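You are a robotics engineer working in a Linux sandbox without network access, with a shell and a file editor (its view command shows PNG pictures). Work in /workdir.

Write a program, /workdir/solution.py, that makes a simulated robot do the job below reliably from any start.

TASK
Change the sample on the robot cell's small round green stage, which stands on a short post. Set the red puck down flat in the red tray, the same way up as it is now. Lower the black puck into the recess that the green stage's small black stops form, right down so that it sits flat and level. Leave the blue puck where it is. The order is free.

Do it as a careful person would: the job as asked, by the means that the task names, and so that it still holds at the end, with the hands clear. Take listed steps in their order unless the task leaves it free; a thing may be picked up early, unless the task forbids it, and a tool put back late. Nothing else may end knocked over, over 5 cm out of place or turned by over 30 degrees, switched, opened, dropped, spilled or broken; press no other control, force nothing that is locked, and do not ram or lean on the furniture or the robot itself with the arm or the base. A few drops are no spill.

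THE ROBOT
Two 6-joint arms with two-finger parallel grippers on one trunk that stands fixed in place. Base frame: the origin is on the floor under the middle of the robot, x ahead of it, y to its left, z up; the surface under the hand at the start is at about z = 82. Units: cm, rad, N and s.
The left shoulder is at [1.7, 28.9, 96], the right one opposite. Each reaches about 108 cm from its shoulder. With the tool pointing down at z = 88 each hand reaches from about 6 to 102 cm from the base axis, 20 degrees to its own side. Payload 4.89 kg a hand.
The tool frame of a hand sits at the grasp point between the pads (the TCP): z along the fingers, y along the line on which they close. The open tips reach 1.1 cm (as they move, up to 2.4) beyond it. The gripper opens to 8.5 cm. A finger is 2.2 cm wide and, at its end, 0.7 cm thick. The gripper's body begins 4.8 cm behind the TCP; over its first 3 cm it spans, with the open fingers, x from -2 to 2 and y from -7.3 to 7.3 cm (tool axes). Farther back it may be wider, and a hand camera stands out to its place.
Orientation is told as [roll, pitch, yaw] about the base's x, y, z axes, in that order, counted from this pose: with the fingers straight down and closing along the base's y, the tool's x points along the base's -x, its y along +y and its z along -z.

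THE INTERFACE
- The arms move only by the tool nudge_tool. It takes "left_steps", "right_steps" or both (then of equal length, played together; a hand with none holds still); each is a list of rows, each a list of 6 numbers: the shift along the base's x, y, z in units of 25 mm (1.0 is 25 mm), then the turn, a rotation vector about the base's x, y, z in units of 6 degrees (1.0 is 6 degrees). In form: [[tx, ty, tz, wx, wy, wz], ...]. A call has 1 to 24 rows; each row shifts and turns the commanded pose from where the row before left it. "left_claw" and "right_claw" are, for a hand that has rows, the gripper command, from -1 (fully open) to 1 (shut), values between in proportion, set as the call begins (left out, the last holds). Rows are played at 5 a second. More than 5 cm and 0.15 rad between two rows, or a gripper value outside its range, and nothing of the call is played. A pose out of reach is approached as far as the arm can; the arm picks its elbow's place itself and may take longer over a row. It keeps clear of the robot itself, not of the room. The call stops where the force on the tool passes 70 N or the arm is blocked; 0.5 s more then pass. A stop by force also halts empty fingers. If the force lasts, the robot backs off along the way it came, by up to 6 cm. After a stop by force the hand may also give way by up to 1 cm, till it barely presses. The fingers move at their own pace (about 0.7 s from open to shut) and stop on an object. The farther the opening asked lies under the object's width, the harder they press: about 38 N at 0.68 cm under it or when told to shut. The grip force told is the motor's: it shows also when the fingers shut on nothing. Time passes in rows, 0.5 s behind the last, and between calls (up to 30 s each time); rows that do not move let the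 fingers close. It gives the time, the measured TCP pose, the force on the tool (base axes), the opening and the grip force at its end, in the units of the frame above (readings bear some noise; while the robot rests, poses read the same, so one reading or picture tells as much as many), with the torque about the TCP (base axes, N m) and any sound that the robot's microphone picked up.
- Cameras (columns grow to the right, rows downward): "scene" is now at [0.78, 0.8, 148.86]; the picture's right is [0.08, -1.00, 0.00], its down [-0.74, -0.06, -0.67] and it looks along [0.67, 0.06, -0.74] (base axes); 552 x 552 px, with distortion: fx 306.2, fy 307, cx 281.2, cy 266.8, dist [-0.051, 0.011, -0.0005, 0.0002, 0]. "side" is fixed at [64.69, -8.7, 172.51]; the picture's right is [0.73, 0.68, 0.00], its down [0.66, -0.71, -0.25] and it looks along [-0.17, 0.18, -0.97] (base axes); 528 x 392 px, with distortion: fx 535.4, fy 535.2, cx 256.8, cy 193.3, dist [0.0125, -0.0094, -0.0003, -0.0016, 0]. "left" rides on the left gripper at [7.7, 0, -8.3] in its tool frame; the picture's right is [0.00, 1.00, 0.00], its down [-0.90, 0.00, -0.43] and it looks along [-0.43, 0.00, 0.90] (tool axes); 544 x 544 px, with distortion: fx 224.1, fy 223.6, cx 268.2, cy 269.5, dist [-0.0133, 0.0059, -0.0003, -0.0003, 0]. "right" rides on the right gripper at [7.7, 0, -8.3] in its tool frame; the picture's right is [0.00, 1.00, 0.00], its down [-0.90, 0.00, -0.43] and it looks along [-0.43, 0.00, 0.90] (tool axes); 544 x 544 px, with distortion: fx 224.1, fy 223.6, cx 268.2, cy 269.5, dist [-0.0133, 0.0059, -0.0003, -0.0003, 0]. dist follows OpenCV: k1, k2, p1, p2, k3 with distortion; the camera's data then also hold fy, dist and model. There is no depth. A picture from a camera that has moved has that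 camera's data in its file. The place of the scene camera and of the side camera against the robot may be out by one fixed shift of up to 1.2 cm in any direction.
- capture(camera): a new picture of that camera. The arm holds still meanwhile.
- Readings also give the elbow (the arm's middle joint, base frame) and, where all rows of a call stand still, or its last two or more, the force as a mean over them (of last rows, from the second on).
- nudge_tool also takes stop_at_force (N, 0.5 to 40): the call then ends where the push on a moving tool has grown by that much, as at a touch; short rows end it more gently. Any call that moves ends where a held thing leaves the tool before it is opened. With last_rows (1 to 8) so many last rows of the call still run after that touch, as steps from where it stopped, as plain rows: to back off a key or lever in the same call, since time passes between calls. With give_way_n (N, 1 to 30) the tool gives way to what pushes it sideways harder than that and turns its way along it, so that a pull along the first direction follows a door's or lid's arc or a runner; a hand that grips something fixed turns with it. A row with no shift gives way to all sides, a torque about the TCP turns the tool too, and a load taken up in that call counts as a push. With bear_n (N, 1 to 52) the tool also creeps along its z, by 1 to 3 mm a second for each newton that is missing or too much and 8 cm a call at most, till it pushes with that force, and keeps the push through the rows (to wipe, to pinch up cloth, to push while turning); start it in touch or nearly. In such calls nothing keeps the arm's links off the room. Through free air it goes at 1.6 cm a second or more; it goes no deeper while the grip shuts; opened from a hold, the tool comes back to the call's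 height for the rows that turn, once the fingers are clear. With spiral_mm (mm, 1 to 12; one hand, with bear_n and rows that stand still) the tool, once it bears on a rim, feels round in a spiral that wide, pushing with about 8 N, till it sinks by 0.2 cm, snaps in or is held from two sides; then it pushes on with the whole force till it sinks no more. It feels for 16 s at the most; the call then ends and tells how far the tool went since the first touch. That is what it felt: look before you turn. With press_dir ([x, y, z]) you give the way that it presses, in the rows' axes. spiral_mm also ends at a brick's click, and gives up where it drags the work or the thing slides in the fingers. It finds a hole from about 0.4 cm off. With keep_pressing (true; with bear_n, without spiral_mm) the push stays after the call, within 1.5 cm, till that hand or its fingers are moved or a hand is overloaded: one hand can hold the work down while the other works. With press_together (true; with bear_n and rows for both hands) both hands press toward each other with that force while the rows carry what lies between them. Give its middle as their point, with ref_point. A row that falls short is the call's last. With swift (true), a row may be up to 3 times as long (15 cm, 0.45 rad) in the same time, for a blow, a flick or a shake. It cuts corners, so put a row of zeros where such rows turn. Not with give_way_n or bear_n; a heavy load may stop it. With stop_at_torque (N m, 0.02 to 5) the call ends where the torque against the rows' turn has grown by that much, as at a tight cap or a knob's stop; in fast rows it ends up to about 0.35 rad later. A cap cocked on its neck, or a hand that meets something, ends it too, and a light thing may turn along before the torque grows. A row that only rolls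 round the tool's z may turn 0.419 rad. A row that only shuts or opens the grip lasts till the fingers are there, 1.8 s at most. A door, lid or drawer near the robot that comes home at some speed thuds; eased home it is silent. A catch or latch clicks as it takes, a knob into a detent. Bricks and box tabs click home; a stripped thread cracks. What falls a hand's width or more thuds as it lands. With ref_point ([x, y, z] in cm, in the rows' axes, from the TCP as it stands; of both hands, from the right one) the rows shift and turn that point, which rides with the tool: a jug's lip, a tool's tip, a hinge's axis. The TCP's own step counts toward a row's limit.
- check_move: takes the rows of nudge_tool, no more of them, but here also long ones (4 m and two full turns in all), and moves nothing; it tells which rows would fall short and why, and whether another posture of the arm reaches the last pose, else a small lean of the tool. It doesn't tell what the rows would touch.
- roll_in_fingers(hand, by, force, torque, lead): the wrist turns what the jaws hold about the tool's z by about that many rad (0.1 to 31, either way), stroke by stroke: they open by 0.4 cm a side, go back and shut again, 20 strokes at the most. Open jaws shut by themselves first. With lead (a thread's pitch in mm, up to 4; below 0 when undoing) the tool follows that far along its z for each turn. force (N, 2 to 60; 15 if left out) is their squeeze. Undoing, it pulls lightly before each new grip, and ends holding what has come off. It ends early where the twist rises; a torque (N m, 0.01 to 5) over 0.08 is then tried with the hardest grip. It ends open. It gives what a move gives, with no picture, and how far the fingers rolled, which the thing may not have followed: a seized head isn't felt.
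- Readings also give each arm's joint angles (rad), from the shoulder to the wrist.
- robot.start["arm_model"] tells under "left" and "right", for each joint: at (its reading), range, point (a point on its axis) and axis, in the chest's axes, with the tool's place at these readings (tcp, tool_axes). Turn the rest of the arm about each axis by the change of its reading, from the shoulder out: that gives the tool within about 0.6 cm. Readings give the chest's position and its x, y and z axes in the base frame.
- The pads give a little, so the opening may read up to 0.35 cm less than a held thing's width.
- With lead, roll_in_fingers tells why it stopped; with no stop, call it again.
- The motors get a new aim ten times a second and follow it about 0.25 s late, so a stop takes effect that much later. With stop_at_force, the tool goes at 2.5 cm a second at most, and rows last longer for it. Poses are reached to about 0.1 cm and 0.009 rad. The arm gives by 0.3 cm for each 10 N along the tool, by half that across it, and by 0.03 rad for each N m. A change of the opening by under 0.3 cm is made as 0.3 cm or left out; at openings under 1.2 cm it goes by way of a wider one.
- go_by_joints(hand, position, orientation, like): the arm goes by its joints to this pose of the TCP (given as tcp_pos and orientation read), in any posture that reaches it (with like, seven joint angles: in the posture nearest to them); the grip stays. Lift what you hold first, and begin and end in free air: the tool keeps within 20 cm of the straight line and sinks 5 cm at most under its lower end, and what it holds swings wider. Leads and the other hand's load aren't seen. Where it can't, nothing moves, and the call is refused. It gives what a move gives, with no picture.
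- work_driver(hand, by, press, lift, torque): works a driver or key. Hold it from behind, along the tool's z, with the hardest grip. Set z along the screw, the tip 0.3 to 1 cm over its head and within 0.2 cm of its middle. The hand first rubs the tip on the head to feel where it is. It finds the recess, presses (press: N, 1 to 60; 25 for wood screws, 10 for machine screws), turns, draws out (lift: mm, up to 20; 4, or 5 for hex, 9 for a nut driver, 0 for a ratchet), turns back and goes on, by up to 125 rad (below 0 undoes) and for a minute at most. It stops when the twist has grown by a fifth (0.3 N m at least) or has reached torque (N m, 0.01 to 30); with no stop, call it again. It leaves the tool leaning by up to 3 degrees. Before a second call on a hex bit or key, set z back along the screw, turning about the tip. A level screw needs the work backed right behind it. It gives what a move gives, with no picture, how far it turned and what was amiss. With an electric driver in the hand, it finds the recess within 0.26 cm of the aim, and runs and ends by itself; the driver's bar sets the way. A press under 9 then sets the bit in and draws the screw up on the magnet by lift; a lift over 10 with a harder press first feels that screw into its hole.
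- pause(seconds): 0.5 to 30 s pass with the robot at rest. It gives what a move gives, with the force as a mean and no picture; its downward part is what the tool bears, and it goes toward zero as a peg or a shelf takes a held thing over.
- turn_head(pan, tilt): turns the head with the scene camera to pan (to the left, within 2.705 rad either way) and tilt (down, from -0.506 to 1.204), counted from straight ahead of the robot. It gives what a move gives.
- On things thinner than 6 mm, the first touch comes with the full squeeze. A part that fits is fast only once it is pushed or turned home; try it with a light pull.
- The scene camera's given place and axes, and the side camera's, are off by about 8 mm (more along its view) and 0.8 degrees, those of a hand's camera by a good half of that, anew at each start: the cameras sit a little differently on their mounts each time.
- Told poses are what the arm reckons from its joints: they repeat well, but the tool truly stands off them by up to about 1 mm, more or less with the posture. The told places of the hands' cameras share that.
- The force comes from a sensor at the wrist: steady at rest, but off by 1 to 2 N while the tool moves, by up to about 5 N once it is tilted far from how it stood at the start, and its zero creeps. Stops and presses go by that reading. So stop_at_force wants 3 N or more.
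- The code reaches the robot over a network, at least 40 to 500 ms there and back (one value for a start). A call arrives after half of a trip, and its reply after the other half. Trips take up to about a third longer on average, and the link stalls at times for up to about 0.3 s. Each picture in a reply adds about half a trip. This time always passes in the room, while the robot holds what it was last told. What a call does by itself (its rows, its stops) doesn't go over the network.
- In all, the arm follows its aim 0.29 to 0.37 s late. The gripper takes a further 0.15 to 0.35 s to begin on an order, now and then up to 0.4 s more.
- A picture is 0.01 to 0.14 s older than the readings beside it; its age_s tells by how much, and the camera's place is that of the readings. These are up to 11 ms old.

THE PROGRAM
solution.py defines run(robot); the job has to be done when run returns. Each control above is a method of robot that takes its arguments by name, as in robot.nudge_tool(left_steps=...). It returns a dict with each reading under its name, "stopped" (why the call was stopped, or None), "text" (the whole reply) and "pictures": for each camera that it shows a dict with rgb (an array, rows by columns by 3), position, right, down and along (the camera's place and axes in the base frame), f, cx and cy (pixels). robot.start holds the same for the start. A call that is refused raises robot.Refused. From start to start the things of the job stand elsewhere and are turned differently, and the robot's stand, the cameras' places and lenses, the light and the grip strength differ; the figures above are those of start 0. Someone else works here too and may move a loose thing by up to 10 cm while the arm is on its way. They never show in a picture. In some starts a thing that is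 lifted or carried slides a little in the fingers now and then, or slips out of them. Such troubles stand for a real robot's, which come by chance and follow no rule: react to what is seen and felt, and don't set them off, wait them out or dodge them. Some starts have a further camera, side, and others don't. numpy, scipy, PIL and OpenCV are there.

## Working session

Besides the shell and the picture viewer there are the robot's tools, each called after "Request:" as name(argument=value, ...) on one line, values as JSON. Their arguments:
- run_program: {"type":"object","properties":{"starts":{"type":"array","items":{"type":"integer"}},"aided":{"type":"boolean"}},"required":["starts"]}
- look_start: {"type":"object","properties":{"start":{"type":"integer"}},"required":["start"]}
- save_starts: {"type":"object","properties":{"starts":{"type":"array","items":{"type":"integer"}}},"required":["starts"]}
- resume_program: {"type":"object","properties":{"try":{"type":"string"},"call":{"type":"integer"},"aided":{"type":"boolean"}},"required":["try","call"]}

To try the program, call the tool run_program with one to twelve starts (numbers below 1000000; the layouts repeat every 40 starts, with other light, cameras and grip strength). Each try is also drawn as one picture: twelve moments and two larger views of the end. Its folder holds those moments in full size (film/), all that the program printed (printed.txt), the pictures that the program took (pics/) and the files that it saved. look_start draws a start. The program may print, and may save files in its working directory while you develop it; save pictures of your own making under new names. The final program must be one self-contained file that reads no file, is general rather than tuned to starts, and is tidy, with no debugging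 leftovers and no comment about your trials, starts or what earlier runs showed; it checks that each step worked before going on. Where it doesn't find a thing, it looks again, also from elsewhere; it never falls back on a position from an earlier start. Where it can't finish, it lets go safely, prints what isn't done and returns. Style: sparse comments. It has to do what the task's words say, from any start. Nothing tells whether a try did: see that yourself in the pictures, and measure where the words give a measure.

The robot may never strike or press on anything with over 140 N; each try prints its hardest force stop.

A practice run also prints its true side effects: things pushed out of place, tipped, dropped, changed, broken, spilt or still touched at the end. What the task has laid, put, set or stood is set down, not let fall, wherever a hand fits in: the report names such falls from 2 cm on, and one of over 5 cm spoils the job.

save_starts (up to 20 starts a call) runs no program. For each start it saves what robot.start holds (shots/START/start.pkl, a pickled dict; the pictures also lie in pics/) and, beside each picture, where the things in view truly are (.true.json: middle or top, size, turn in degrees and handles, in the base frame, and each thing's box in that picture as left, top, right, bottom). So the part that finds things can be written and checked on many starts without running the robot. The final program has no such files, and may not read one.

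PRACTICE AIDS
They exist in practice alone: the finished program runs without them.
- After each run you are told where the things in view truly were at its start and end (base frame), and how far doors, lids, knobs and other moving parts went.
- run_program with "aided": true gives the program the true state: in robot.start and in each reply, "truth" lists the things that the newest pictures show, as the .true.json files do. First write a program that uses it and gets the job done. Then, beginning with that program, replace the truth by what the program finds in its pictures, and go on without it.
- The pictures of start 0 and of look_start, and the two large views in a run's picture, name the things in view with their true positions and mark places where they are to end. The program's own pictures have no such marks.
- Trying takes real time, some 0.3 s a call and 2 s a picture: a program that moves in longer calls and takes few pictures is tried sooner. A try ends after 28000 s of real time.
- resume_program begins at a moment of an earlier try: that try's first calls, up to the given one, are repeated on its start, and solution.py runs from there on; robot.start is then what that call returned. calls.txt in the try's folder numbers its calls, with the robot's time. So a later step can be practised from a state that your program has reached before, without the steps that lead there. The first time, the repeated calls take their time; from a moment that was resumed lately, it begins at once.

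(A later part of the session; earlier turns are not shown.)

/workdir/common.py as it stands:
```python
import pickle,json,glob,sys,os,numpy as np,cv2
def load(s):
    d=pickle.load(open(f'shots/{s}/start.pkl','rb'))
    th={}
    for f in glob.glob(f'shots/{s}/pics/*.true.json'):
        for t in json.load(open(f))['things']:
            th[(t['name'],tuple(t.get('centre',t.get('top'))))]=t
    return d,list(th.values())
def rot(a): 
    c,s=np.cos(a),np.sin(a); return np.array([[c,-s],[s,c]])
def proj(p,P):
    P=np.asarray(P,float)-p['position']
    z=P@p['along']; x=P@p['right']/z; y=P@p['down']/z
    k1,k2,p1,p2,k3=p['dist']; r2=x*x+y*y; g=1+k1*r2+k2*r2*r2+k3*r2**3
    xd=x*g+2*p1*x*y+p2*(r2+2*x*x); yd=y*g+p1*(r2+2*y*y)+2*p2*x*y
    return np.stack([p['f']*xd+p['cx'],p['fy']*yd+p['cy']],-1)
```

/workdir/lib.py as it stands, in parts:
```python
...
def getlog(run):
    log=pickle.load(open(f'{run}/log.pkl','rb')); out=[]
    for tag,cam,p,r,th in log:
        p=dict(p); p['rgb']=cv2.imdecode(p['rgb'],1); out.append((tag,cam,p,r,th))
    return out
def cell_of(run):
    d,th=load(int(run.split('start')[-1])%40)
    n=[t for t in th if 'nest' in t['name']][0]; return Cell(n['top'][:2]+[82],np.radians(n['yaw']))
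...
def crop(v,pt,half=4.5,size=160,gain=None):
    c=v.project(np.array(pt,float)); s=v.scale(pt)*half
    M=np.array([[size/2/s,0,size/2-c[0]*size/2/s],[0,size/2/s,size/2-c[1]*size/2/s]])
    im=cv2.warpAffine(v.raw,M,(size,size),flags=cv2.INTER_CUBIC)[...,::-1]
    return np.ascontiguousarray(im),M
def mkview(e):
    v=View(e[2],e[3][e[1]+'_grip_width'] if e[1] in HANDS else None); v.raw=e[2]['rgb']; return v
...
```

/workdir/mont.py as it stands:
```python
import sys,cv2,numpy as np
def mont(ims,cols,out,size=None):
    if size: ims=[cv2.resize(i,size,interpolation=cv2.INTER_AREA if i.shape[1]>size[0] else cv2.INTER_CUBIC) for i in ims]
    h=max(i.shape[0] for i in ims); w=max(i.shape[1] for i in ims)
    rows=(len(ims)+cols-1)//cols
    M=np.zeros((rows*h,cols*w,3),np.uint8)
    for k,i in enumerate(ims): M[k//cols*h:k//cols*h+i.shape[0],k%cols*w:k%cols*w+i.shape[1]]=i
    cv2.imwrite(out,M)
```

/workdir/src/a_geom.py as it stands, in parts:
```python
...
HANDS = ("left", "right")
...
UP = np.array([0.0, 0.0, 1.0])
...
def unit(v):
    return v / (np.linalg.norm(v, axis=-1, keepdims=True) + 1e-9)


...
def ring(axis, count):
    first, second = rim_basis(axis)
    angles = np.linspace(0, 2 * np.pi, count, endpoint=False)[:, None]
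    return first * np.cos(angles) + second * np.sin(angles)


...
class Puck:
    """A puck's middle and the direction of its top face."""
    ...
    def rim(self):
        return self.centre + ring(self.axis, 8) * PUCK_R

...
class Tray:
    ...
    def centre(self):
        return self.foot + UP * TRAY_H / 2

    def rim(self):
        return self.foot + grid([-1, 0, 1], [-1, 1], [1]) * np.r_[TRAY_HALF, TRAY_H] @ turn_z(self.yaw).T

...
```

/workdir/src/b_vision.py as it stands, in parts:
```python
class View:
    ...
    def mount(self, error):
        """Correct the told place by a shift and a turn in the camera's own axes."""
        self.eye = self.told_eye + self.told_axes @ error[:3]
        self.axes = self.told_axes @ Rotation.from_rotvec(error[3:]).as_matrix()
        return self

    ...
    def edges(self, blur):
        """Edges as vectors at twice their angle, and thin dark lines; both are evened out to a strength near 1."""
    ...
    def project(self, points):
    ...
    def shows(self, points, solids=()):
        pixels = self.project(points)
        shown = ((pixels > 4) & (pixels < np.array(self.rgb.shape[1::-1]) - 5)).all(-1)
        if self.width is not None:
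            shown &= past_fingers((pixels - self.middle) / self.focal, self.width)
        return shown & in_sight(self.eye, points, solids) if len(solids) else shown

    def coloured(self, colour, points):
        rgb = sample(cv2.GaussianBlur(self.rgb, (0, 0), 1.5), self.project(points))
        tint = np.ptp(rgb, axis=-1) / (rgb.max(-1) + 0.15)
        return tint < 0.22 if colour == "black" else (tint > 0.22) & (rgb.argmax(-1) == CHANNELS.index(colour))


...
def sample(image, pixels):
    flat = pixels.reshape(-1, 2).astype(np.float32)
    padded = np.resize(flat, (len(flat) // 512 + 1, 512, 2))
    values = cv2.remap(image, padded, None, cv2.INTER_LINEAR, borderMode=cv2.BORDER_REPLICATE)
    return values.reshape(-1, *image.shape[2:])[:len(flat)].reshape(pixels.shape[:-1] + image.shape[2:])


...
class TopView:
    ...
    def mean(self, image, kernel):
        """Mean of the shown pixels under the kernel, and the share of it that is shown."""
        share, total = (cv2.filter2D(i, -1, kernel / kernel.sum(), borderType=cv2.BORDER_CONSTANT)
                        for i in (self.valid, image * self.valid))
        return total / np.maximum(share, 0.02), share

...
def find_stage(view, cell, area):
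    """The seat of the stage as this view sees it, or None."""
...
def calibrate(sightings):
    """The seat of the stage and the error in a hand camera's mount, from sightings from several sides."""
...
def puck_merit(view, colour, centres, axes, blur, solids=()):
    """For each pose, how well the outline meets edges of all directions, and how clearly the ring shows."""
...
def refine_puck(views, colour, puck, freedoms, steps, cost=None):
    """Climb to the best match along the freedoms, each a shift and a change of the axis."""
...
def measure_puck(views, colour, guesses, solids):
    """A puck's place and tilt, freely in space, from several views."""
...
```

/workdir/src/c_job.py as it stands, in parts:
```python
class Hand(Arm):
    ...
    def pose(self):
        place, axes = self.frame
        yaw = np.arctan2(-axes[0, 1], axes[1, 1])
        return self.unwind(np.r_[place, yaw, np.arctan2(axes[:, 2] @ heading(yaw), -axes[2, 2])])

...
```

```bash
cd /workdir && cat > tr.sh <<'E'
#!/bin/sh
# tr.sh run [from] [to]: trace without plain moves
awk '!/\. nudge/ || /stopped|sound|thud/' runs/$1/trace.txt | sed -e 's/; the commanded pose[^]]*//' -e 's/ \[0\.[0-4]s\]//' -e 's/  */ /g' | sed -n "${2:-1},${3:-80}p" | cut -c1-${4:-190}
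E
chmod +x tr.sh; ./tr.sh 009_start18 6 75; head -5 runs/009_start18/printed.txt
```

```text
 26.7 PIC 4 [([76.3, -1.9, 91.2], 0), ([84.9, -11.1, 83.2], 0), ([86.8, -17.7, 83.2], 0)]
 26.7 calibrate -> ([76.28 -1.92 90. ], [-0.05 -0.13 -0.21 0. 0. 0. ], 0.32)
 26.7 search:tray -> (Tray([ 71.26 -17.07 82. ],92.5), 0.25)
 26.7 search:red -> (Puck([76.28 -1.92 91.25],[0. 0. 1.]), 0.74)
 26.7 search:blue -> (Puck([ 86.7 -17.64 83.25],[0. 0. 1.]), 0.39)
 26.7 search:black -> (Puck([ 84.92 -11.1 83.25],[0. 0. 1.]), 0.38)
 26.7 search:tray -> (Tray([ 71.09 -17.05 82. ],93.6), 0.23)
 26.7 search:tray -> (Tray([ 71.16 -17.24 82. ],93.6), 0.32)
 26.7 search:tray -> (Tray([ 71.32 -17.14 82. ],92.3), 0.25)
 26.7 calibrate -> None [1.5s]
 26.7 in_place:red -> False
 31.1 PIC 5 [([76.3, -1.9, 91.2], 0), ([84.9, -11.1, 83.2], 0), ([86.8, -17.7, 83.2], 0)]
 31.1 search:tray -> (Tray([ 71.42 -17.13 82. ],93.0), 0.37)
 31.1 plan_grip:red -> (1.42, 5.50, [76.28 -1.92 93.13 -0.52 0. ], Puck([0. 0. 1.89],[-0. 0. -1.]))
 36.2 PIC 6 [([76.3, -1.9, 91.2], 0), ([84.9, -11.1, 83.2], 0), ([86.8, -17.7, 83.2], 0)]
 36.2 fit_puck:red -> (Puck([76.31 -1.95 91.25],[0. 0. 1.]), 0.74)
 36.2 fit_puck:black -> (Puck([ 84.87 -11.19 83.25],[0. 0. 1.]), 0.40)
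 36.2 fit_tray -> (Tray([ 71.18 -17.11 82. ],93.4), 0.45)
 36.2 anything_moved -> False
 36.2 approach:red -> ([76.31 -1.95 93.13 -0.52 0. ], Puck([0. 0. 1.89],[-0. 0. -1.]))
 44.2 pick:red -> None
 47.6 . nudge l [71.64, -12.98, 96.58] [0.002, 0.028, 0.007] 2.84 0.0 [0.1, -0.2, -0.4] ['heard: thud', 'stopped in row 3 (left hand): the held thing left the tool]
 47.6 carry TROUBLE the left hand did not arrive: stopped in row 3 (left hand): the held thing left the tool
 47.6 place TROUBLE the left hand did not arrive: stopped in row 3 (left hand): the held thing left the tool
 49.5 . pause l [71.63, -13.01, 96.62] [-0.002, 0.024, 0.007] 2.84 0.2 [0.0, -0.1, 0.2] 
 51.3 recover -> None
 51.3 in_place:red -> False
 54.1 PIC 7 [([72.5, -12.9, 83.6], 180), ([84.9, -11.1, 83.2], 0), ([86.8, -17.7, 83.2], 0)]
 54.1 search:red -> (Puck([ 72.56 -12.87 83.65],[0. 0. 1.]), 0.65) [1.0s]
 57.9 PIC 8 [([72.5, -12.9, 83.6], 180), ([84.9, -11.1, 83.2], 0), ([86.8, -17.7, 83.2], 0)]
 64.4 PIC 9 [([72.5, -12.9, 83.6], 180), ([84.9, -11.1, 83.2], 0), ([86.8, -17.7, 83.2], 0)]
 68.0 PIC 10 [([72.5, -12.9, 83.6], 180), ([84.9, -11.1, 83.2], 0), ([86.8, -17.7, 83.2], 0)]
 68.0 measure_puck:red -> (Puck([ 72.56 -12.9 83.74],[0.06 0.05 1. ]), 0.63) [4.4s]
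 68.0 top_end -> 1
 68.0 plan_grip:red -> (-0.09, 5.50, [ 72.56 -12.9 85.62 -1.57 0. ], Puck([0. 0. 1.89],[-0. 0. -1.]))
 68.0 plan_grip:red -> (-0.19, 5.50, [ 72.56 -12.77 85.71 1.57 -0.09], Puck([-0.04 0. 1.98],[ 0.09 0. -1. ]))
 68.0 plan_grip:red -> (-0.09, 5.50, [ 72.56 -12.9 85.62 -1.57 0. ], Puck([0. 0. 1.89],[-0. 0. -1.]))
 68.0 plan_grip:red -> (-0.16, 5.50, [ 72.56 -12.9 85.62 1.57 0. ], Puck([0. 0. 1.89],[-0. 0. -1.]))
 79.1 PIC 11 [([72.5, -12.9, 83.6], 180), ([84.9, -11.1, 83.2], 0), ([86.8, -17.7, 83.2], 0)]
 79.1 fit_puck:black -> (Puck([ 85.02 -11.17 83.25],[0. 0. 1.]), 0.42)
 79.1 fit_tray -> (Tray([ 71.36 -17.05 82. ],92.4), 0.34)
 79.1 fit_puck:red -> (Puck([ 72.56 -12.93 83.74],[0.06 0.05 1. ]), 0.56)
 79.1 anything_moved -> False
 79.1 approach:red -> ([ 72.56 -12.93 85.62 -1.57 0. ], Puck([0. 0. 1.89],[-0. 0. -1.])) [7.5s]
 83.3 . nudge l [72.61, -12.94, 86.42] [0.004, 0.0, -1.574] 5.51 0.1 [0.2, -0.1, 0.0] ["stopped in row 13 (left hand): the force on the tool changed by as much as was asked]
 83.3 pick:red TROUBLE the left hand did not arrive: stopped in row 13 (left hand): the force on the tool changed by as much as was asked
 85.2 . pause l [72.52, -12.89, 86.47] [0.004, 0.0, -1.574] 5.57 0.3 [0.0, 0.4, 1.1] 
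 87.1 recover -> None
 87.1 in_place:red -> False
 89.7 PIC 12 [([72.5, -12.9, 83.6], 180), ([84.9, -11.1, 83.2], 0), ([86.8, -17.7, 83.2], 0)]
 89.7 search:red -> (Puck([ 72.47 -12.88 83.65],[0. 0. 1.]), 0.61) [1.0s]
 93.5 PIC 13 [([72.5, -12.9, 83.6], 180), ([84.9, -11.1, 83.2], 0), ([86.8, -17.7, 83.2], 0)]
 98.8 PIC 14 [([72.5, -12.9, 83.6], 180), ([84.9, -11.1, 83.2], 0), ([86.8, -17.7, 83.2], 0)]
 104.4 PIC 15 [([72.5, -12.9, 83.6], 180), ([84.9, -11.1, 83.2], 0), ([86.8, -17.7, 83.2], 0)]
 104.4 measure_puck:red -> (Puck([ 72.53 -12.88 83.74],[0.05 0. 1. ]), 0.65) [4.3s]
 104.4 top_end -> 1
 104.4 plan_grip:red -> (-0.34, 5.50, [ 72.53 -12.88 85.62 -1.57 0. ], Puck([0. 0. 1.89],[-0. 0. -1.]))
 104.4 plan_grip:red -> (-0.25, 5.50, [ 72.66 -12.88 85.71 0. -0.09], Puck([-0.04 0. 1.98],[ 0.09 0. -1. ]))
 104.4 plan_grip:red -> (-0.34, 5.50, [ 72.53 -12.88 85.62 -1.57 0. ], Puck([0. 0. 1.89],[-0. 0. -1.]))
 104.4 plan_grip:red -> (-0.22, 5.50, [ 72.53 -12.88 85.62 -0. 0. ], Puck([0. 0. 1.89],[-0. 0. -1.]))
 104.4 plan_grip:red -> (-1.80, 5.50, [ 71.79 -13.76 85.67 0.87 0.87], Puck([0.74 0. 2.12],[-0.77 0. -0.64])) [1.6s]
 104.4 plan_grip:red -> (-2.17, 5.50, [ 71.85 -12.06 85.75 -0.87 0.79], Puck([0.67 0. 2.17],[-0.71 0. -0.71])) [1.3s]
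 116.0 PIC 16 [([72.5, -12.9, 83.6], 180), ([84.9, -11.1, 83.2], 0), ([86.8, -17.7, 83.2], 0)]
 116.0 fit_puck:black -> (Puck([ 85.02 -11.2 83.25],[0. 0. 1.]), 0.41)
 116.0 fit_tray -> (Tray([ 71.32 -17.06 82. ],92.5), 0.31)
 116.0 fit_puck:red -> (Puck([ 72.51 -12.93 83.74],[0.05 0. 1. ]), 0.54)
 116.0 anything_moved -> False
 116.0 approach:red -> ([ 72.51 -12.93 85.62 -1.57 0. ], Puck([0. 0. 1.89],[-0. 0. -1.])) [10.2s]
 120.3 . nudge l [72.53, -12.92, 86.39] [0.008, -0.005, -1.565] 5.51 0.1 [-0.1, -0.2, -0.5] ["stopped in row 13 (left hand): the force on the tool changed by as much as was asked]
 120.3 pick:red TROUBLE the left hand did not arrive: stopped in row 13 (left hand): the force on the tool changed by as much as was asked
solution.py:927: RuntimeWarning: invalid value encountered in arccos
  cost += (1.25 + 10 * slant) * (np.arccos(-rays[:, 2]) - slant) ** 2
Starting over with the red puck: the left hand did not arrive: stopped in row 3 (left hand): the held thing left the tool; the commanded pose is now the measured one.
Starting over with the red puck: the left hand did not arrive: stopped in row 13 (left hand): the force on the tool changed by as much as was asked; the commanded pose now lies on the row's line, as far along as the tool got.
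Starting over with the red puck: the left hand did not arrive: stopped in row 13 (left hand): the force on the tool changed by as much as was asked; the commanded pose now lies on the row's line, as far along as the tool got.
```

```bash
cd /workdir && ./tr.sh 009_start17 12 50; echo; ./tr.sh 009_start16 12 400 | grep "measure\|in_place"
```

```text
 30.4 search:tray -> (Tray([ 62.54 -24.45 82. ],85.8), 0.45)
 30.4 search:blue -> (Puck([ 77.92 -27.22 83.25],[0. 0. 1.]), 0.62)
 30.4 calibrate -> None [1.4s]
 30.4 in_place:red -> False
 30.4 plan_grip:red -> (1.35, 5.50, [ 69.62 -10.11 93.14 -2.09 0. ], Puck([0. 0. 1.89],[-0. 0. -1.]))
 34.6 PIC 5 [([69.6, -10.1, 91.2], 0), ([73.5, -18.6, 83.2], 0), ([77.9, -27.2, 83.2], 0)]
 34.6 fit_puck:red -> (Puck([ 69.62 -10.11 91.25],[0. 0. 1.]), 0.76)
 34.6 fit_puck:black -> (Puck([ 73.57 -18.69 83.25],[0. 0. 1.]), 0.39)
 34.6 fit_tray -> (Tray([ 62.43 -24.53 82. ],85.0), 0.41)
 34.6 anything_moved -> False
 34.6 approach:red -> ([ 69.62 -10.11 93.14 -2.09 0. ], Puck([0. 0. 1.89],[-0. 0. -1.]))
 42.1 pick:red -> None
 46.0 PIC 6 [([62.5, -24.4, 88.7], 0), ([73.5, -18.6, 83.2], 0), ([77.9, -27.2, 83.2], 0)]
 46.0 fit_held -> (Puck([0.13 0. 1.82],[ 0.02 -0. -1. ]), 0.79)
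 46.0 fit_puck:black -> (Puck([ 73.57 -18.66 83.25],[0. 0. 1.]), 0.55)
 46.0 anything_moved -> False
 46.0 carry -> [<<run_path>.Puck object at 0x7f4047346330>, <<run_path>.Puck object at 0x7f40473474d0>, <<run_path>.Puck object at 0x7f4047346570>]
 50.2 . nudge l [62.46, -24.46, 88.57] [0.0, 0.03, -2.965] 2.84 0.3 [0.2, 0.9, 2.2] ['stopped in row 9 (left hand): the held thing left the tool]
 50.2 touch_down TROUBLE the left hand did not arrive: stopped in row 9 (left hand): the held thing left the tool
 50.2 place TROUBLE the left hand did not arrive: stopped in row 9 (left hand): the held thing left the tool
 51.9 . pause l [62.47, -24.45, 88.57] [0.0, 0.03, -2.965] 2.84 0.3 [-0.1, 0.6, 2.1] 
 55.0 recover -> None
 55.0 in_place:red -> False
 57.8 PIC 7 [([64.3, -23.5, 84.4], 90), ([73.5, -18.6, 83.2], 0), ([77.9, -27.2, 83.2], 0)]
 57.8 search:red -> (Puck([ 64.43 -23.6 84.4 ],[ 0.96 -0.28 0. ]), 0.59) [1.1s]
 67.9 PIC 8 [([64.3, -23.5, 84.4], 90), ([73.5, -18.6, 83.2], 0), ([77.9, -27.2, 83.2], 0)]
 74.0 PIC 9 [([64.3, -23.5, 84.4], 90), ([73.5, -18.6, 83.2], 0), ([77.9, -27.2, 83.2], 0)]
 78.5 PIC 10 [([64.3, -23.5, 84.4], 90), ([73.5, -18.6, 83.2], 0), ([77.9, -27.2, 83.2], 0)]
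 78.5 measure_puck:red -> (Puck([ 64.51 -23.6 84.63],[ 0.96 -0.28 0.08]), 0.49) [4.5s]
 78.5 top_end -> 1
 78.5 plan_grip:red -> (-9.00, None, None, None)
 78.5 plan_grip:red -> (-9.00, None, None, None)
 78.5 plan_grip:red -> (-9.00, None, None, None)
 78.5 plan_grip:red -> (-9.00, None, None, None)
 78.5 plan_grip:red -> (-0.73, 5.50, [ 63.33 -23.25 86.02 -3.42 -0.25], Puck([0.85 0. 1.65],[0.98 0. 0.17]))
 78.5 plan_grip:red -> (-9.00, None, None, None)
 78.5 approach:red TROUBLE no hand can get at the red puck
 78.5 pick:red TROUBLE no hand can get at the red puck
 86.1 . pause l [69.47, -18.56, 90.6] [-0.006, 0.079, 0.764] 4.84 0.1 [-0.2, -0.1, 0.3] 

 26.0 in_place:red -> False
 87.3 measure_puck:red -> (Puck([69.1 -5.56 84.04],[-0.07 -0.11 0.99]), 0.79)
 143.7 in_place:red -> False [3.2s]
 171.7 measure_puck:red -> (Puck([69.28 -5.81 84.09],[-0.05 0.07 1. ]), 0.79)
 185.9 in_place:red -> False [1.4s]
 213.3 measure_puck:red -> (Puck([68.86 -5.5 84.07],[-0.04 -0.04 1. ]), 0.80)
 223.5 in_place:red -> False [1.3s]
 254.2 measure_puck:red -> (Puck([68.82 -5.7 83.68],[0.09 0.07 0.99]), 0.59)
 282.9 in_place:red -> False [2.0s]
 313.0 measure_puck:red -> (Puck([68.77 -5.79 84.26],[ 0.07 -0.07 0.99]), 0.76)
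 329.9 in_place:red -> False [1.5s]
 360.2 measure_puck:red -> (Puck([69.04 -5.66 83.74],[-0.02 0. 1. ]), 0.64)
 382.5 in_place:red -> True [1.8s]
 382.5 in_place:black -> False
 420.3 measure_puck:black -> (Puck([73.5 9.78 91.19],[-0.05 0. 1. ]), 0.37)
 420.3 in_place:black -> True [0.6s]
 427.5 measure_puck:red -> (Puck([68.95 -5.54 83.95],[ 0.09 -0.05 0.99]), 0.67)
 450.4 in_place:red -> False [1.8s]
 482.4 measure_puck:red -> (Puck([69.09 -5.4 83.8 ],[ 0.05 -0.02 1. ]), 0.67)
 525.8 in_place:red -> True [2.7s]
 537.7 measure_puck:black -> (Puck([73.42 9.75 91.16],[ 0. -0.04 1. ]), 0.38)
 537.7 in_place:black -> True [0.7s]
```

```bash
cd /workdir && grep -n "nudge" runs/009_start18/trace.txt | sed -n 12,20p | cut -c1-150; grep -n "nudge" runs/009_start17/trace.txt | sed -n 13,21p | cut -c1-150; cat >> lib.py <<'E'
def mount_of(run,L=None,cam='left'):
    L=L or getlog(run); c=cell_of(run); S=[]
    for e in L:
        if 'calibrate' in e[0] and e[1]==cam:
            v=mkview(e); s=find_stage(v,c,(-11,11,-11,11))
            if s is not None: S.append((v,s))
    return calibrate(S)[1] if len(S)>2 else np.zeros(6)
E
cat > t1.py <<'E'
from lib import *
ims=[]
for run,ks in (('runs/009_start18',(7,8,9,10,11,13)),('runs/009_start17',(7,8,9,10)),('runs/009_start16',(10,11))):
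    L=getlog(run); m=mount_of(run,L)
    for k in ks:
        v=mkview(L[k]).mount(m); t=[t for t in L[k][4] if 'workp' in t['name']][0]; p=np.array(t['centre'])
        print(L[k][0],np.degrees(np.arccos(unit(v.eye-p)[2])).round(),np.linalg.norm(v.eye-p).round())
        ims.append(crop(v,p,4.5,300)[0])
print(t)
mont(ims,4,'v/a.png')
E
python t1.py
```

```text
37:  40.5   . nudge l [76.32, -1.95, 93.08] [0.002, 0.0, -0.525] 5.51 0.1 [-0.1, 0.2, 0.3] 
38:  42.1   . nudge l [76.32, -1.95, 93.09] [0.002, 0.0, -0.525] 3.92 24.2 [0.0, 0.0, 0.7] 
39:  44.2   . nudge l [76.3, -1.96, 98.08] [0.002, 0.0, -0.525] 3.92 24.2 [0.1, 0.2, -1.0] 
41:  46.4    . nudge l [71.85, -10.56, 100.49] [0.0, 0.038, -0.094] 3.92 24.6 [0.1, 0.0, -0.5] 
42:  47.6    . nudge l [71.64, -12.98, 96.58] [0.002, 0.028, 0.007] 2.84 0.0 [0.1, -0.2, -0.4] ['heard: thud', 'stopped in row 3 (left hand): the held
46:  51.3   . nudge l [71.63, -13.01, 96.62] [-0.002, 0.024, 0.007] 4.84 0.1 [-0.2, -0.3, 0.4] 
49:  54.1    . nudge l [75.95, -5.81, 101.68] [0.0, -0.422, 0.642] 4.84 0.0 [0.2, 0.2, -1.0] 
52:  57.9    . nudge l [75.7, -12.32, 91.8] [0.0, -0.377, 0.627] 4.84 0.1 [0.1, 0.4, -0.5] 
54:  61.4    . nudge l [76.94, -12.11, 94.22] [0.005, -0.421, -0.334] 4.84 0.0 [0.5, -0.5, -0.5] 
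29:  34.6    . nudge l [69.63, -10.16, 98.21] [0.002, -0.002, -2.094] 5.52 0.1 [0.0, -0.1, -0.2] 
36:  38.5   . nudge l [69.63, -10.16, 93.06] [0.0, -0.002, -2.094] 5.52 0.0 [0.0, 0.4, 0.5] 
37:  40.0   . nudge l [69.63, -10.16, 93.08] [0.002, -0.002, -2.094] 4.0 20.2 [0.4, 0.1, 0.6] 
38:  42.1   . nudge l [69.64, -10.18, 98.08] [0.002, -0.002, -2.094] 4.0 20.8 [-0.4, 0.1, -0.9] 
40:  43.9    . nudge l [67.19, -17.26, 99.72] [-0.007, -0.022, -2.328] 4.0 20.7 [0.7, 0.8, -0.9] 
41:  46.0    . nudge l [62.51, -24.41, 90.56] [0.002, 0.0, -2.966] 4.0 20.2 [0.0, 0.2, -0.1] 
47:  47.8   . nudge l [62.34, -24.55, 90.46] [-0.003, 0.026, -2.967] 4.0 21.2 [0.8, 0.5, 0.4] 
48:  50.2    . nudge l [62.46, -24.46, 88.57] [0.0, 0.03, -2.965] 2.84 0.3 [0.2, 0.9, 2.2] ['stopped in row 9 (left hand): the held thing left the too
52:  53.6   . nudge l [62.46, -24.44, 88.48] [0.0, 0.03, -2.965] 4.84 0.1 [0.5, 0.9, 0.0] 
/pick:red/approach:red 13.0 23.0
/pick:red/approach:red 30.0 15.0
/pick:red/approach:red 29.0 15.0
/pick:red/approach:red 28.0 15.0
/pick:red/approach:red 27.0 18.0
/pick:red/approach:red 32.0 15.0
/pick:red/approach:red 26.0 28.0
/pick:red/approach:red 2.0 16.0
/pick:red/approach:red 28.0 16.0
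/pick:red/approach:red 1.0 16.0
/pick:red/approach:red 27.0 17.0
/place/carry 38.0 13.0
{'name': 'round workpiece', 'centre': [69.2, -5.5, 88.7], 'size': [4.0, 4.0, 2.5], 'yaw': -64.0, 'tilt': 0, 'foot_top_z': [87.4, 89.9]}
```

View /workdir/v/a.png

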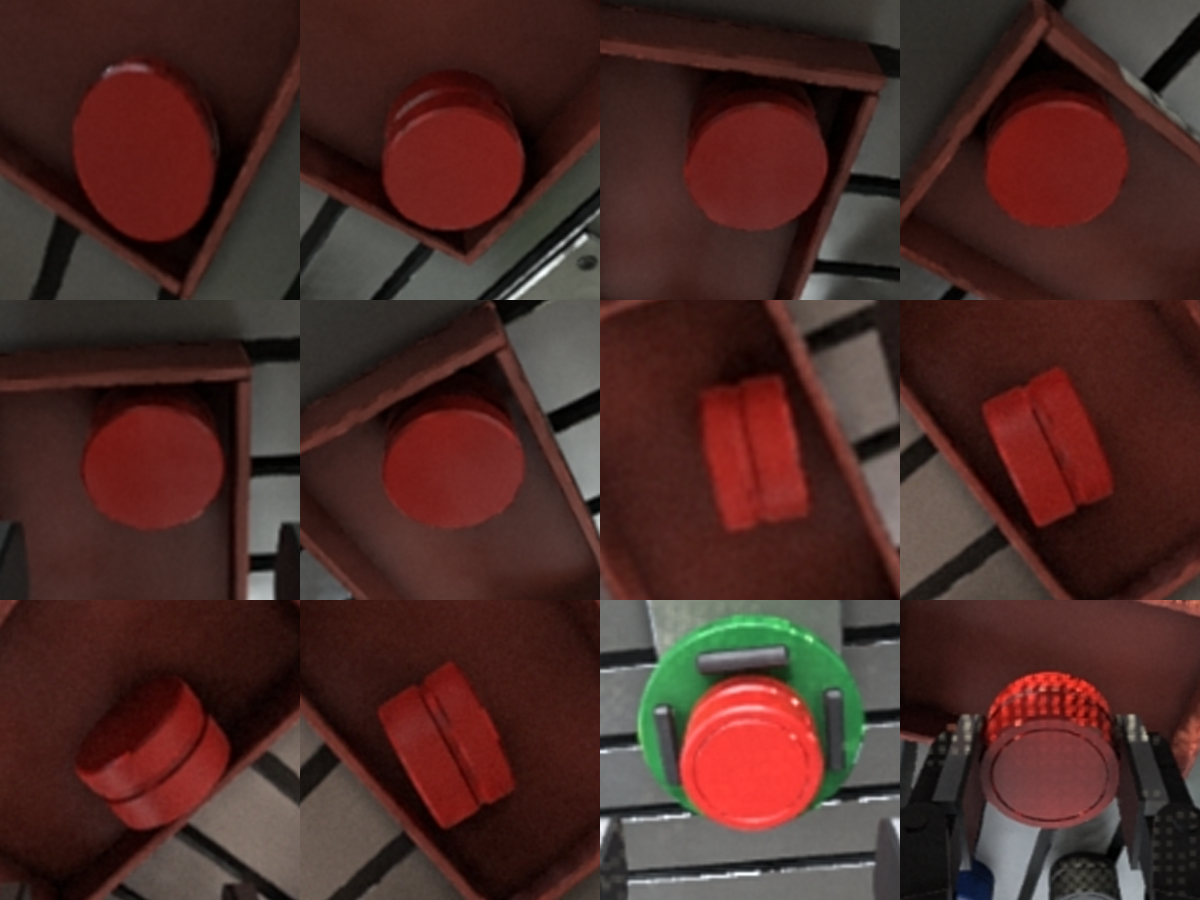

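```bash
cd /workdir && grep "nudge" runs/009_start6/trace.txt | awk '$11>3.7 && $11<4.2 {printf "%s/%s ", $11,$12}'; echo; grep "nudge" runs/009_start16/trace.txt | awk '$11>3.7 && $11<4.2 {printf "%s ", $12}' | cut -c1-900; echo; cat > t1.py <<'E'
import pickle,glob
for run in sorted(glob.glob('runs/00[67]*')):
    L=pickle.load(open(run+'/log.pkl','rb'))
    print(run,[e[3]['left_grasp_force'] for e in L if e[3]['left_grip_width']<4.3])
E
python t1.py; grep -n "left the fingers" runs/009_start18/trace.txt | head -3
```

```text
4.0/27.6 4.0/27.5 4.0/28.2 4.0/28.0 4.0/27.7 4.0/27.7 4.0/27.6 4.0/28.0 4.0/27.6 4.0/27.5 4.0/28.0 4.0/27.7 3.96/27.2 3.96/28.1 3.96/27.4 3.96/27.5 3.96/28.1 
40.5 40.1 40.6 40.3 40.0 40.8 40.7 40.3 40.9 40.8 40.9 40.7 40.4 40.4 40.3 40.1 40.4 39.7 40.1 40.5 40.3 41.0 41.2 40.5 40.7 40.8 41.0 41.1 41.2 40.8 40.4 40.8 41.3 39.3 39.2 39.6 39.4 39.2 39.4 39.3 40.5 40.3 41.1 40.7 41.1 40.5 41.0 40.9 40.8 41.1 40.5 40.4 41.0 41.0 40.7 

runs/006_start0 [37.4, 37.6, 37.8, 37.8, 37.8, 37.8, 37.5, 38.0, 37.6, 38.1]
runs/006_start2 [31.7, 31.2, 31.6, 31.4, 32.1, 31.7, 31.7, 31.9, 31.5, 32.0]
runs/007_start1 [31.5, 31.6, 31.5, 32.0, 31.4, 31.6, 31.7, 31.8, 31.6, 31.7]
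runs/007_start11 []
runs/007_start12 [20.9, 20.5, 20.5, 21.1, 20.8, 20.7, 20.9, 20.6, 20.6, 21.0]
runs/007_start13 [28.7, 29.1, 28.9, 28.0, 28.4, 28.9, 28.5, 28.2, 28.4, 28.4]
runs/007_start14 [36.7, 12.1, 36.1, 36.9, 36.9]
runs/007_start15 []
runs/007_start3 [34.6, 34.9, 34.4, 35.0, 34.7, 34.7, 34.6, 34.5, 34.4, 34.9]
runs/007_start5 [23.6, 23.6, 24.0, 23.6, 23.2, 23.7, 23.8, 23.9, 23.3, 23.7]
runs/007_start6 [27.5, 27.9, 27.7, 27.5, 27.8]
runs/007_start7 [20.3, 20.8, 20.2, 20.8, 21.1, 20.3, 20.5, 20.9, 20.8, 20.3]
runs/007_start8 [37.7, 37.2, 38.3, 37.5, 37.6]
runs/007_start9 [44.0, 44.0, 43.9, 44.2, 43.9, 43.3, 44.0, 43.3, 43.5, 43.6]
206: 267.2   carry TROUBLE the red puck has left the fingers
207: 267.2  place TROUBLE the red puck has left the fingers
```

```bash
cd /workdir && cat > tm.py <<'E'
from lib import *
def groups(run):
    """sets of examine views, from the trace"""
    L=getlog(run); m={h:mount_of(run,L,h) for h in HANDS}; out=[]; pics=[]
    for l in open(run+'/trace.txt'):
        w=l.split()
        if w[1]=='PIC': pics.append(int(w[2]))
        if w[1].startswith('measure_puck'):
            col=w[1].split(':')[1]; g=np.array(l.split('[')[1].split(']')[0].split(),float)
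            ks=[k for k in pics[-3:] if L[k][0]==L[pics[-1]][0]]
            ts=[t for t in L[ks[-1]][4] if 'workp' in t['name']]
            t=min(ts,key=lambda t:np.linalg.norm(t['centre']-g))
            out.append((run,col,[mkview(L[k]).mount(m[L[k][1]]) for k in ks],t,g))
    return out
if __name__=='__main__':
  for run in ('runs/009_start6','runs/009_start16','runs/009_start17','runs/009_start18'):
    for _,col,V,t,g in groups(run)[:7]:
        if t['tilt'] not in (0,180): continue
        c=np.array(t['centre'])+[0,0,.05]; T=Puck(c)
        sl=[int(np.degrees(np.arccos(unit(v.eye-c)[2]))) for v in V]
        p,m=measure_puck(V,col,[Puck(c+[.1,-.1,0])],[])
        q,mq=refine_puck(V,col,T,np.eye(6)[:2],(.05,.025,.012))
        _,mp=refine_puck(V,col,p,np.eye(6)[:2],(.001,))
        print(run[-7:],col,sl,'free',p.centre-c,round(p.tilt,2),round(mp,2),'| flat',q.centre-c,round(mq,2))
E
python tm.py
```

```text
_start6 red [29, 25] free [0.04 0.05 0.06] 0.05 0.8 | flat [0.07 0.03 0.  ] 0.77
_start6 black [0, 26] free [ 0.   -0.1  -0.12] 0.01 0.62 | flat [ 0.01 -0.06  0.  ] 0.58
_start6 red [31, 29] free [0.04 0.03 0.  ] 0.02 0.89 | flat [0.06 0.04 0.  ] 0.89
_start6 black [30, 28] free [ 0.04 -0.07 -0.06] 0.03 0.6 | flat [ 0.   -0.08  0.  ] 0.57
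start16 red [1, 1] free [-0.14  0.02  0.33] 0.1 0.9 | flat [-0.06 -0.09  0.  ] 0.76
start16 red [0, 0] free [ 0.01 -0.13  0.45] 0.13 0.88 | flat [-0.11 -0.05  0.  ] 0.74
start16 red [0, 0] free [0.04 0.02 0.48] 0.11 0.96 | flat [-0.11  0.01  0.  ] 0.8
start16 red [31, 28] free [-0.17 -0.01  0.03] 0.11 0.71 | flat [-0.16  0.01  0.  ] 0.68
start16 red [0, 1] free [-0.05  0.09  0.56] 0.13 0.85 | flat [-0.15  0.08  0.  ] 0.73
start16 red [26, 0] free [-0.02  0.08  0.09] 0.08 0.78 | flat [-0.05  0.05  0.  ] 0.71
start16 black [1, 1] free [-0.05  0.05  0.06] 0.07 0.52 | flat [-0.05 -0.01  0.  ] 0.49
start17 black [31, 2] free [ 0.13 -0.09 -0.16] 0.01 0.6 | flat [ 0.09 -0.07  0.  ] 0.55
start17 black [2, 1, 28] free [ 0.1  -0.13 -0.09] 0.06 0.61 | flat [ 0.11 -0.08  0.  ] 0.59
start18 red [30, 29, 27] free [ 0.07 -0.01  0.06] 0.03 0.61 | flat [0.09 0.   0.  ] 0.59
start18 red [31, 31, 1] free [0.01 0.05 0.12] 0.07 0.64 | flat [0.06 0.03 0.  ] 0.61
start18 red [21, 22, 20] free [0.07 0.   0.12] 0.06 0.64 | flat [0.1  0.04 0.  ] 0.6
start18 red [0, 23, 1] free [ 0.04 -0.01  0.18] 0.07 0.72 | flat [0.11 0.01 0.  ] 0.69
start18 black [18, 32, 33] free [ 0.07 -0.17  0.02] 0.12 0.32 | flat [ 0.05 -0.11  0.  ] 0.27
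start18 black [36, 45, 41] free [0.04 0.06 0.15] 0.0 0.63 | flat [0.14 0.01 0.  ] 0.51
```

```bash
cd /workdir && cat > t1.py <<'E'
from tm import *
np.set_printoptions(precision=1,linewidth=220)
H=np.arange(-.7,.71,.1)
print(H)
for run,n in (('runs/009_start6',4),('runs/009_start16',4),('runs/009_start17',2),('runs/009_start18',3)):
    for _,col,V,t,g in groups(run)[:n]:
        c=np.array(t['centre'])+[0,0,.05]
        p,m=measure_puck(V,col,[Puck(c,[.96,-.28,0] if t['tilt']==90 else UP)],[])
        for v in V:
            rs=puck_merit(v,col,p.centre[None],p.axis[None],1.0)[1][0]
            sight=unit(v.eye-p.centre); R=ring(p.axis,48); R=R[R@unit(sight-p.axis*(sight@p.axis))>0.5]
            prof=sample(v.edges(1.0)[1],v.project(p.centre+R*1.97+H[:,None,None]*p.axis)).mean(1)
            print(run[-3:],col,t['tilt'],'facing %.2f ring %.2f'%(sight@p.axis,rs),prof if abs(sight@p.axis)<.95 else '')
E
python t1.py
```

```text
[-0.7 -0.6 -0.5 -0.4 -0.3 -0.2 -0.1 -0.   0.1  0.2  0.3  0.4  0.5  0.6  0.7]
rt6 red 0 facing 0.89 ring 0.35 [ 0.3  0.4  0.4  0.3  0.2  0.1 -0.  -0.1 -0.2 -0.3 -0.3 -0.2 -0.1  0.   0.2]
rt6 red 0 facing 0.88 ring 0.30 [ 0.1  0.1  0.2  0.2  0.1  0.  -0.1 -0.1 -0.   0.1  0.3  0.4  0.4  0.3  0.2]
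rt6 black 0 facing 1.00 ring 0.49 
rt6 black 0 facing 0.90 ring 0.65 [ 0.2  0.2  0.2  0.1  0.  -0.  -0.1 -0.1  0.   0.1  0.2  0.2  0.3  0.3  0.4]
rt6 red 0 facing 0.84 ring 0.50 [ 0.2  0.1 -0.  -0.2 -0.2 -0.2 -0.1 -0.   0.   0.1  0.1  0.1  0.2  0.3  0.5]
rt6 red 0 facing 0.88 ring 0.50 [ 0.3  0.2  0.1 -0.  -0.1 -0.  -0.1 -0.1 -0.2 -0.2 -0.1 -0.   0.1  0.2  0.2]
rt6 black 0 facing 0.86 ring 0.62 [ 0.   0.1  0.2  0.4  0.4  0.3  0.1 -0.1 -0.3 -0.2 -0.1  0.1  0.2  0.2  0.2]
rt6 black 0 facing 0.89 ring 0.41 [ 0.2  0.1  0.  -0.1 -0.2 -0.2 -0.3 -0.3 -0.3 -0.2 -0.1  0.1  0.2  0.3  0.4]
t16 red 0 facing 1.00 ring 0.30 
t16 red 0 facing 1.00 ring 0.23 
t16 red 0 facing 0.99 ring 0.17 
t16 red 0 facing 0.99 ring 0.26 
t16 red 0 facing 1.00 ring 0.23 
t16 red 0 facing 1.00 ring 0.31 
t16 red 0 facing 0.86 ring 0.21 [ 0.4  0.4  0.4  0.2 -0.  -0.   0.   0.1  0.2  0.2  0.1 -0.2 -0.3 -0.3 -0.2]
t16 red 0 facing 0.89 ring 0.31 [ 0.  -0.1 -0.2 -0.2 -0.2 -0.2 -0.3 -0.2 -0.1  0.   0.2  0.3  0.4  0.4  0.4]
t17 red 90 facing 0.10 ring 0.55 [ 0.1  0.  -0.1 -0.1 -0.1 -0.1  0.3  0.1 -0.3 -0.1  0.   0.   0.  -0.   0.1]
t17 red 90 facing -0.35 ring 0.16 [-0.  -0.1 -0.4 -0.3 -0.1  0.4  0.5 -0.3 -0.4 -0.  -0.1 -0.1 -0.1 -0.1 -0. ]
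t17 red 90 facing 0.08 ring 0.38 [ 0.  -0.1 -0.1 -0.1 -0.1 -0.2  0.5  0.1 -0.4 -0.  -0.1 -0.1 -0.1  0.  -0.1]
t17 black 0 facing 0.85 ring 0.43 [ 0.2  0.2  0.1  0.1 -0.  -0.1 -0.2 -0.2 -0.2 -0.2 -0.1 -0.   0.1  0.2  0.3]
t17 black 0 facing 1.00 ring 0.53 
t18 red 180 facing 0.82 ring 0.05 [ 0.1  0.2  0.3  0.3  0.  -0.2 -0.4 -0.3 -0.1  0.1  0.2  0.2  0.3  0.5  0.3]
t18 red 180 facing 0.88 ring 0.02 [ 0.2  0.3  0.3  0.3  0.3  0.2  0.3  0.4  0.5  0.3  0.1 -0.1 -0.2 -0.1  0.1]
t18 red 180 facing 0.92 ring 0.08 [-0.1 -0.   0.   0.1  0.2  0.2  0.2  0.3  0.4  0.4  0.4  0.3  0.1 -0.1 -0.1]
t18 red 180 facing 0.88 ring 0.01 [-0.1 -0.   0.1  0.2  0.3  0.4  0.4  0.4  0.4  0.4  0.3  0.1 -0.1 -0.3 -0.2]
t18 red 180 facing 0.82 ring 0.06 [ 0.   0.   0.1  0.1  0.  -0.  -0.1 -0.   0.1  0.1  0.1  0.1  0.2  0.3  0.4]
t18 red 180 facing 1.00 ring 0.04 
t18 red 180 facing 0.95 ring 0.10 [-0.2 -0.1 -0.   0.1  0.2  0.3  0.4  0.5  0.5  0.5  0.5  0.4  0.3  0.3  0.2]
t18 red 180 facing 0.90 ring 0.02 [ 0.1  0.1  0.1  0.1  0.   0.  -0.  -0.  -0.   0.   0.1  0.2  0.3  0.3  0.2]
t18 red 180 facing 0.91 ring 0.02 [ 0.2  0.2  0.1  0.  -0.1 -0.2 -0.2 -0.2 -0.1  0.1  0.3  0.4  0.4  0.3  0.2]
```

```bash
cd /workdir && cat > t1.py <<'E'
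from tm import *
def mount_any(run,L):
    c=cell_of(run); S=[]
    for e in L:
        if 'calibrate' in e[0] or e[0] in ('stage','survey'):
            v=mkview(e); s=find_stage(v,c,(-11,11,-11,11))
            if s is not None: S.append((v,s))
    return calibrate(S)[1]
def dip(v,p,r0):
    sh=cv2.GaussianBlur(np.sqrt(v.rgb+0.05).mean(2),(0,0),0.6)
    pts=p.centre+p.axis*1.23+ring(p.axis,96)*(r0+np.array([-.16,0,.16]))[:,None,None]
    a,b,c=sample(sh,v.project(pts)); d=(a+c)/2-b
    L=sample(v.edges(1.0)[1],v.project(pts[1]))
    return np.median(d)*100,(d>0).mean(),L.mean()
for run in sorted(glob.glob('runs/00[679]*')):
    L=getlog(run)[:30]; m=mount_any(run,L); c=cell_of(run); R={'red':[],'black':[],'down':[]}
    for e in L:
        if e[3]['left_grip_width']<4.4 or e[1]!='left': continue
        v=mkview(e).mount(m)
        for t in e[4] or []:
            if 'workp' not in t['name'] or t['tilt'] not in(0,180): continue
            p=np.array(t['centre'])+[0,0,.05]
            if np.linalg.norm(v.eye-p)>19.5 or not v.shows(Puck(p+UP).rim()).all() or unit(v.eye-p)[2]<.7: continue
            col='red' if v.coloured('red',p+UP) else 'black' if v.coloured('black',p+UP) else None
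            if not col: continue
            q,mm=measure_puck([v],col,[Puck(p)],[])
            if mm>.25: R['down' if t['tilt'] else col].append(dip(v,q,1.59)+dip(v,q,1.1))
    print(run[5:].ljust(12),*[f'{k} {len(x)} {np.mean(x,0)}' for k,x in R.items() if x])
E
python t1.py
```

```text
006_start0   red 4 [6.88 0.94 0.46 0.07 0.53 0.01] black 4 [ 3.76  0.91  0.36 -0.07  0.46 -0.  ]
006_start2   red 4 [10.48  0.93  0.47 -0.01  0.49 -0.01] black 2 [8.56 0.95 0.54 0.13 0.59 0.02]
007_start1   red 5 [ 5.73  0.93  0.45 -0.01  0.49  0.  ] black 3 [ 5.83  0.95  0.49 -0.03  0.47 -0.01]Traceback (most recent call last):
  File "/workdir/t1.py", line 16, in <module>
    L=getlog(run)[:30]; m=mount_any(run,L); c=cell_of(run); R={'red':[],'black':[],'down':[]}
                          ~~~~~~~~~^^^^^^^
  File "/workdir/t1.py", line 8, in mount_any
    return calibrate(S)[1]
           ~~~~~~~~~^^^
  File "src/b_vision.py", line 252, in calibrate
    start = np.r_[sightings[-1][1][:2], TABLE_Z + STAGE_RISE, np.zeros(6)]
                  ~~~~~~~~~^^^^
IndexError: list index out of range
```

```bash
cd /workdir && sed -i 's/    return calibrate(S)\[1\]$/    return calibrate(S)[1] if S else np.zeros(6)/' t1.py && python t1.py | tail -n +4
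```

```text
007_start11 
007_start12  red 5 [7.07 0.95 0.45 0.03 0.52 0.01] black 2 [ 7.1   0.98  0.52  0.03  0.47 -0.  ]
007_start13  red 4 [ 7.17  0.95  0.49 -0.02  0.48 -0.02] black 1 [ 3.57  0.95  0.41  0.02  0.51 -0.01]
007_start14  red 5 [ 7.72  0.95  0.49 -0.    0.48  0.  ] black 1 [ 9.86  0.97  0.54 -0.02  0.49  0.01]
007_start15 
007_start3   red 4 [10.37  0.96  0.52 -0.01  0.5  -0.  ] black 1 [5.93 1.   0.49 0.11 0.61 0.02]
007_start5   red 5 [ 6.84  0.95  0.46  0.01  0.52 -0.  ] black 4 [ 6.54  0.97  0.52  0.02  0.52 -0.  ]
007_start6   red 4 [5.43 0.93 0.47 0.06 0.57 0.02]
007_start7   red 4 [ 7.8   0.96  0.48 -0.03  0.46 -0.01]
007_start8   red 4 [9.95 0.95 0.46 0.1  0.56 0.02] black 2 [11.46  0.96  0.54 -0.03  0.47 -0.01]
007_start9   red 6 [ 8.    0.97  0.51 -0.06  0.47 -0.  ] black 3 [ 5.92  0.92  0.45 -0.01  0.48 -0.02]
009_start16  red 7 [ 5.81  0.8   0.3  -0.11  0.51  0.  ] black 1 [ 8.81  0.79  0.37 -0.13  0.44 -0.01]
009_start17  red 3 [ 6.7   0.98  0.49 -0.04  0.47 -0.01] black 7 [ 5.58  0.95  0.46  0.01  0.5  -0.  ]
009_start18  red 3 [8.86 0.94 0.52 0.02 0.56 0.02] black 1 [ 4.08  0.61  0.21  0.    0.5  -0.01] down 15 [0.06 0.54 0.01 0.02 0.51 0.01]
009_start6   red 9 [ 5.8   0.92  0.45  0.    0.51 -0.  ] black 7 [ 7.29  0.96  0.55 -0.05  0.46 -0.01]
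```

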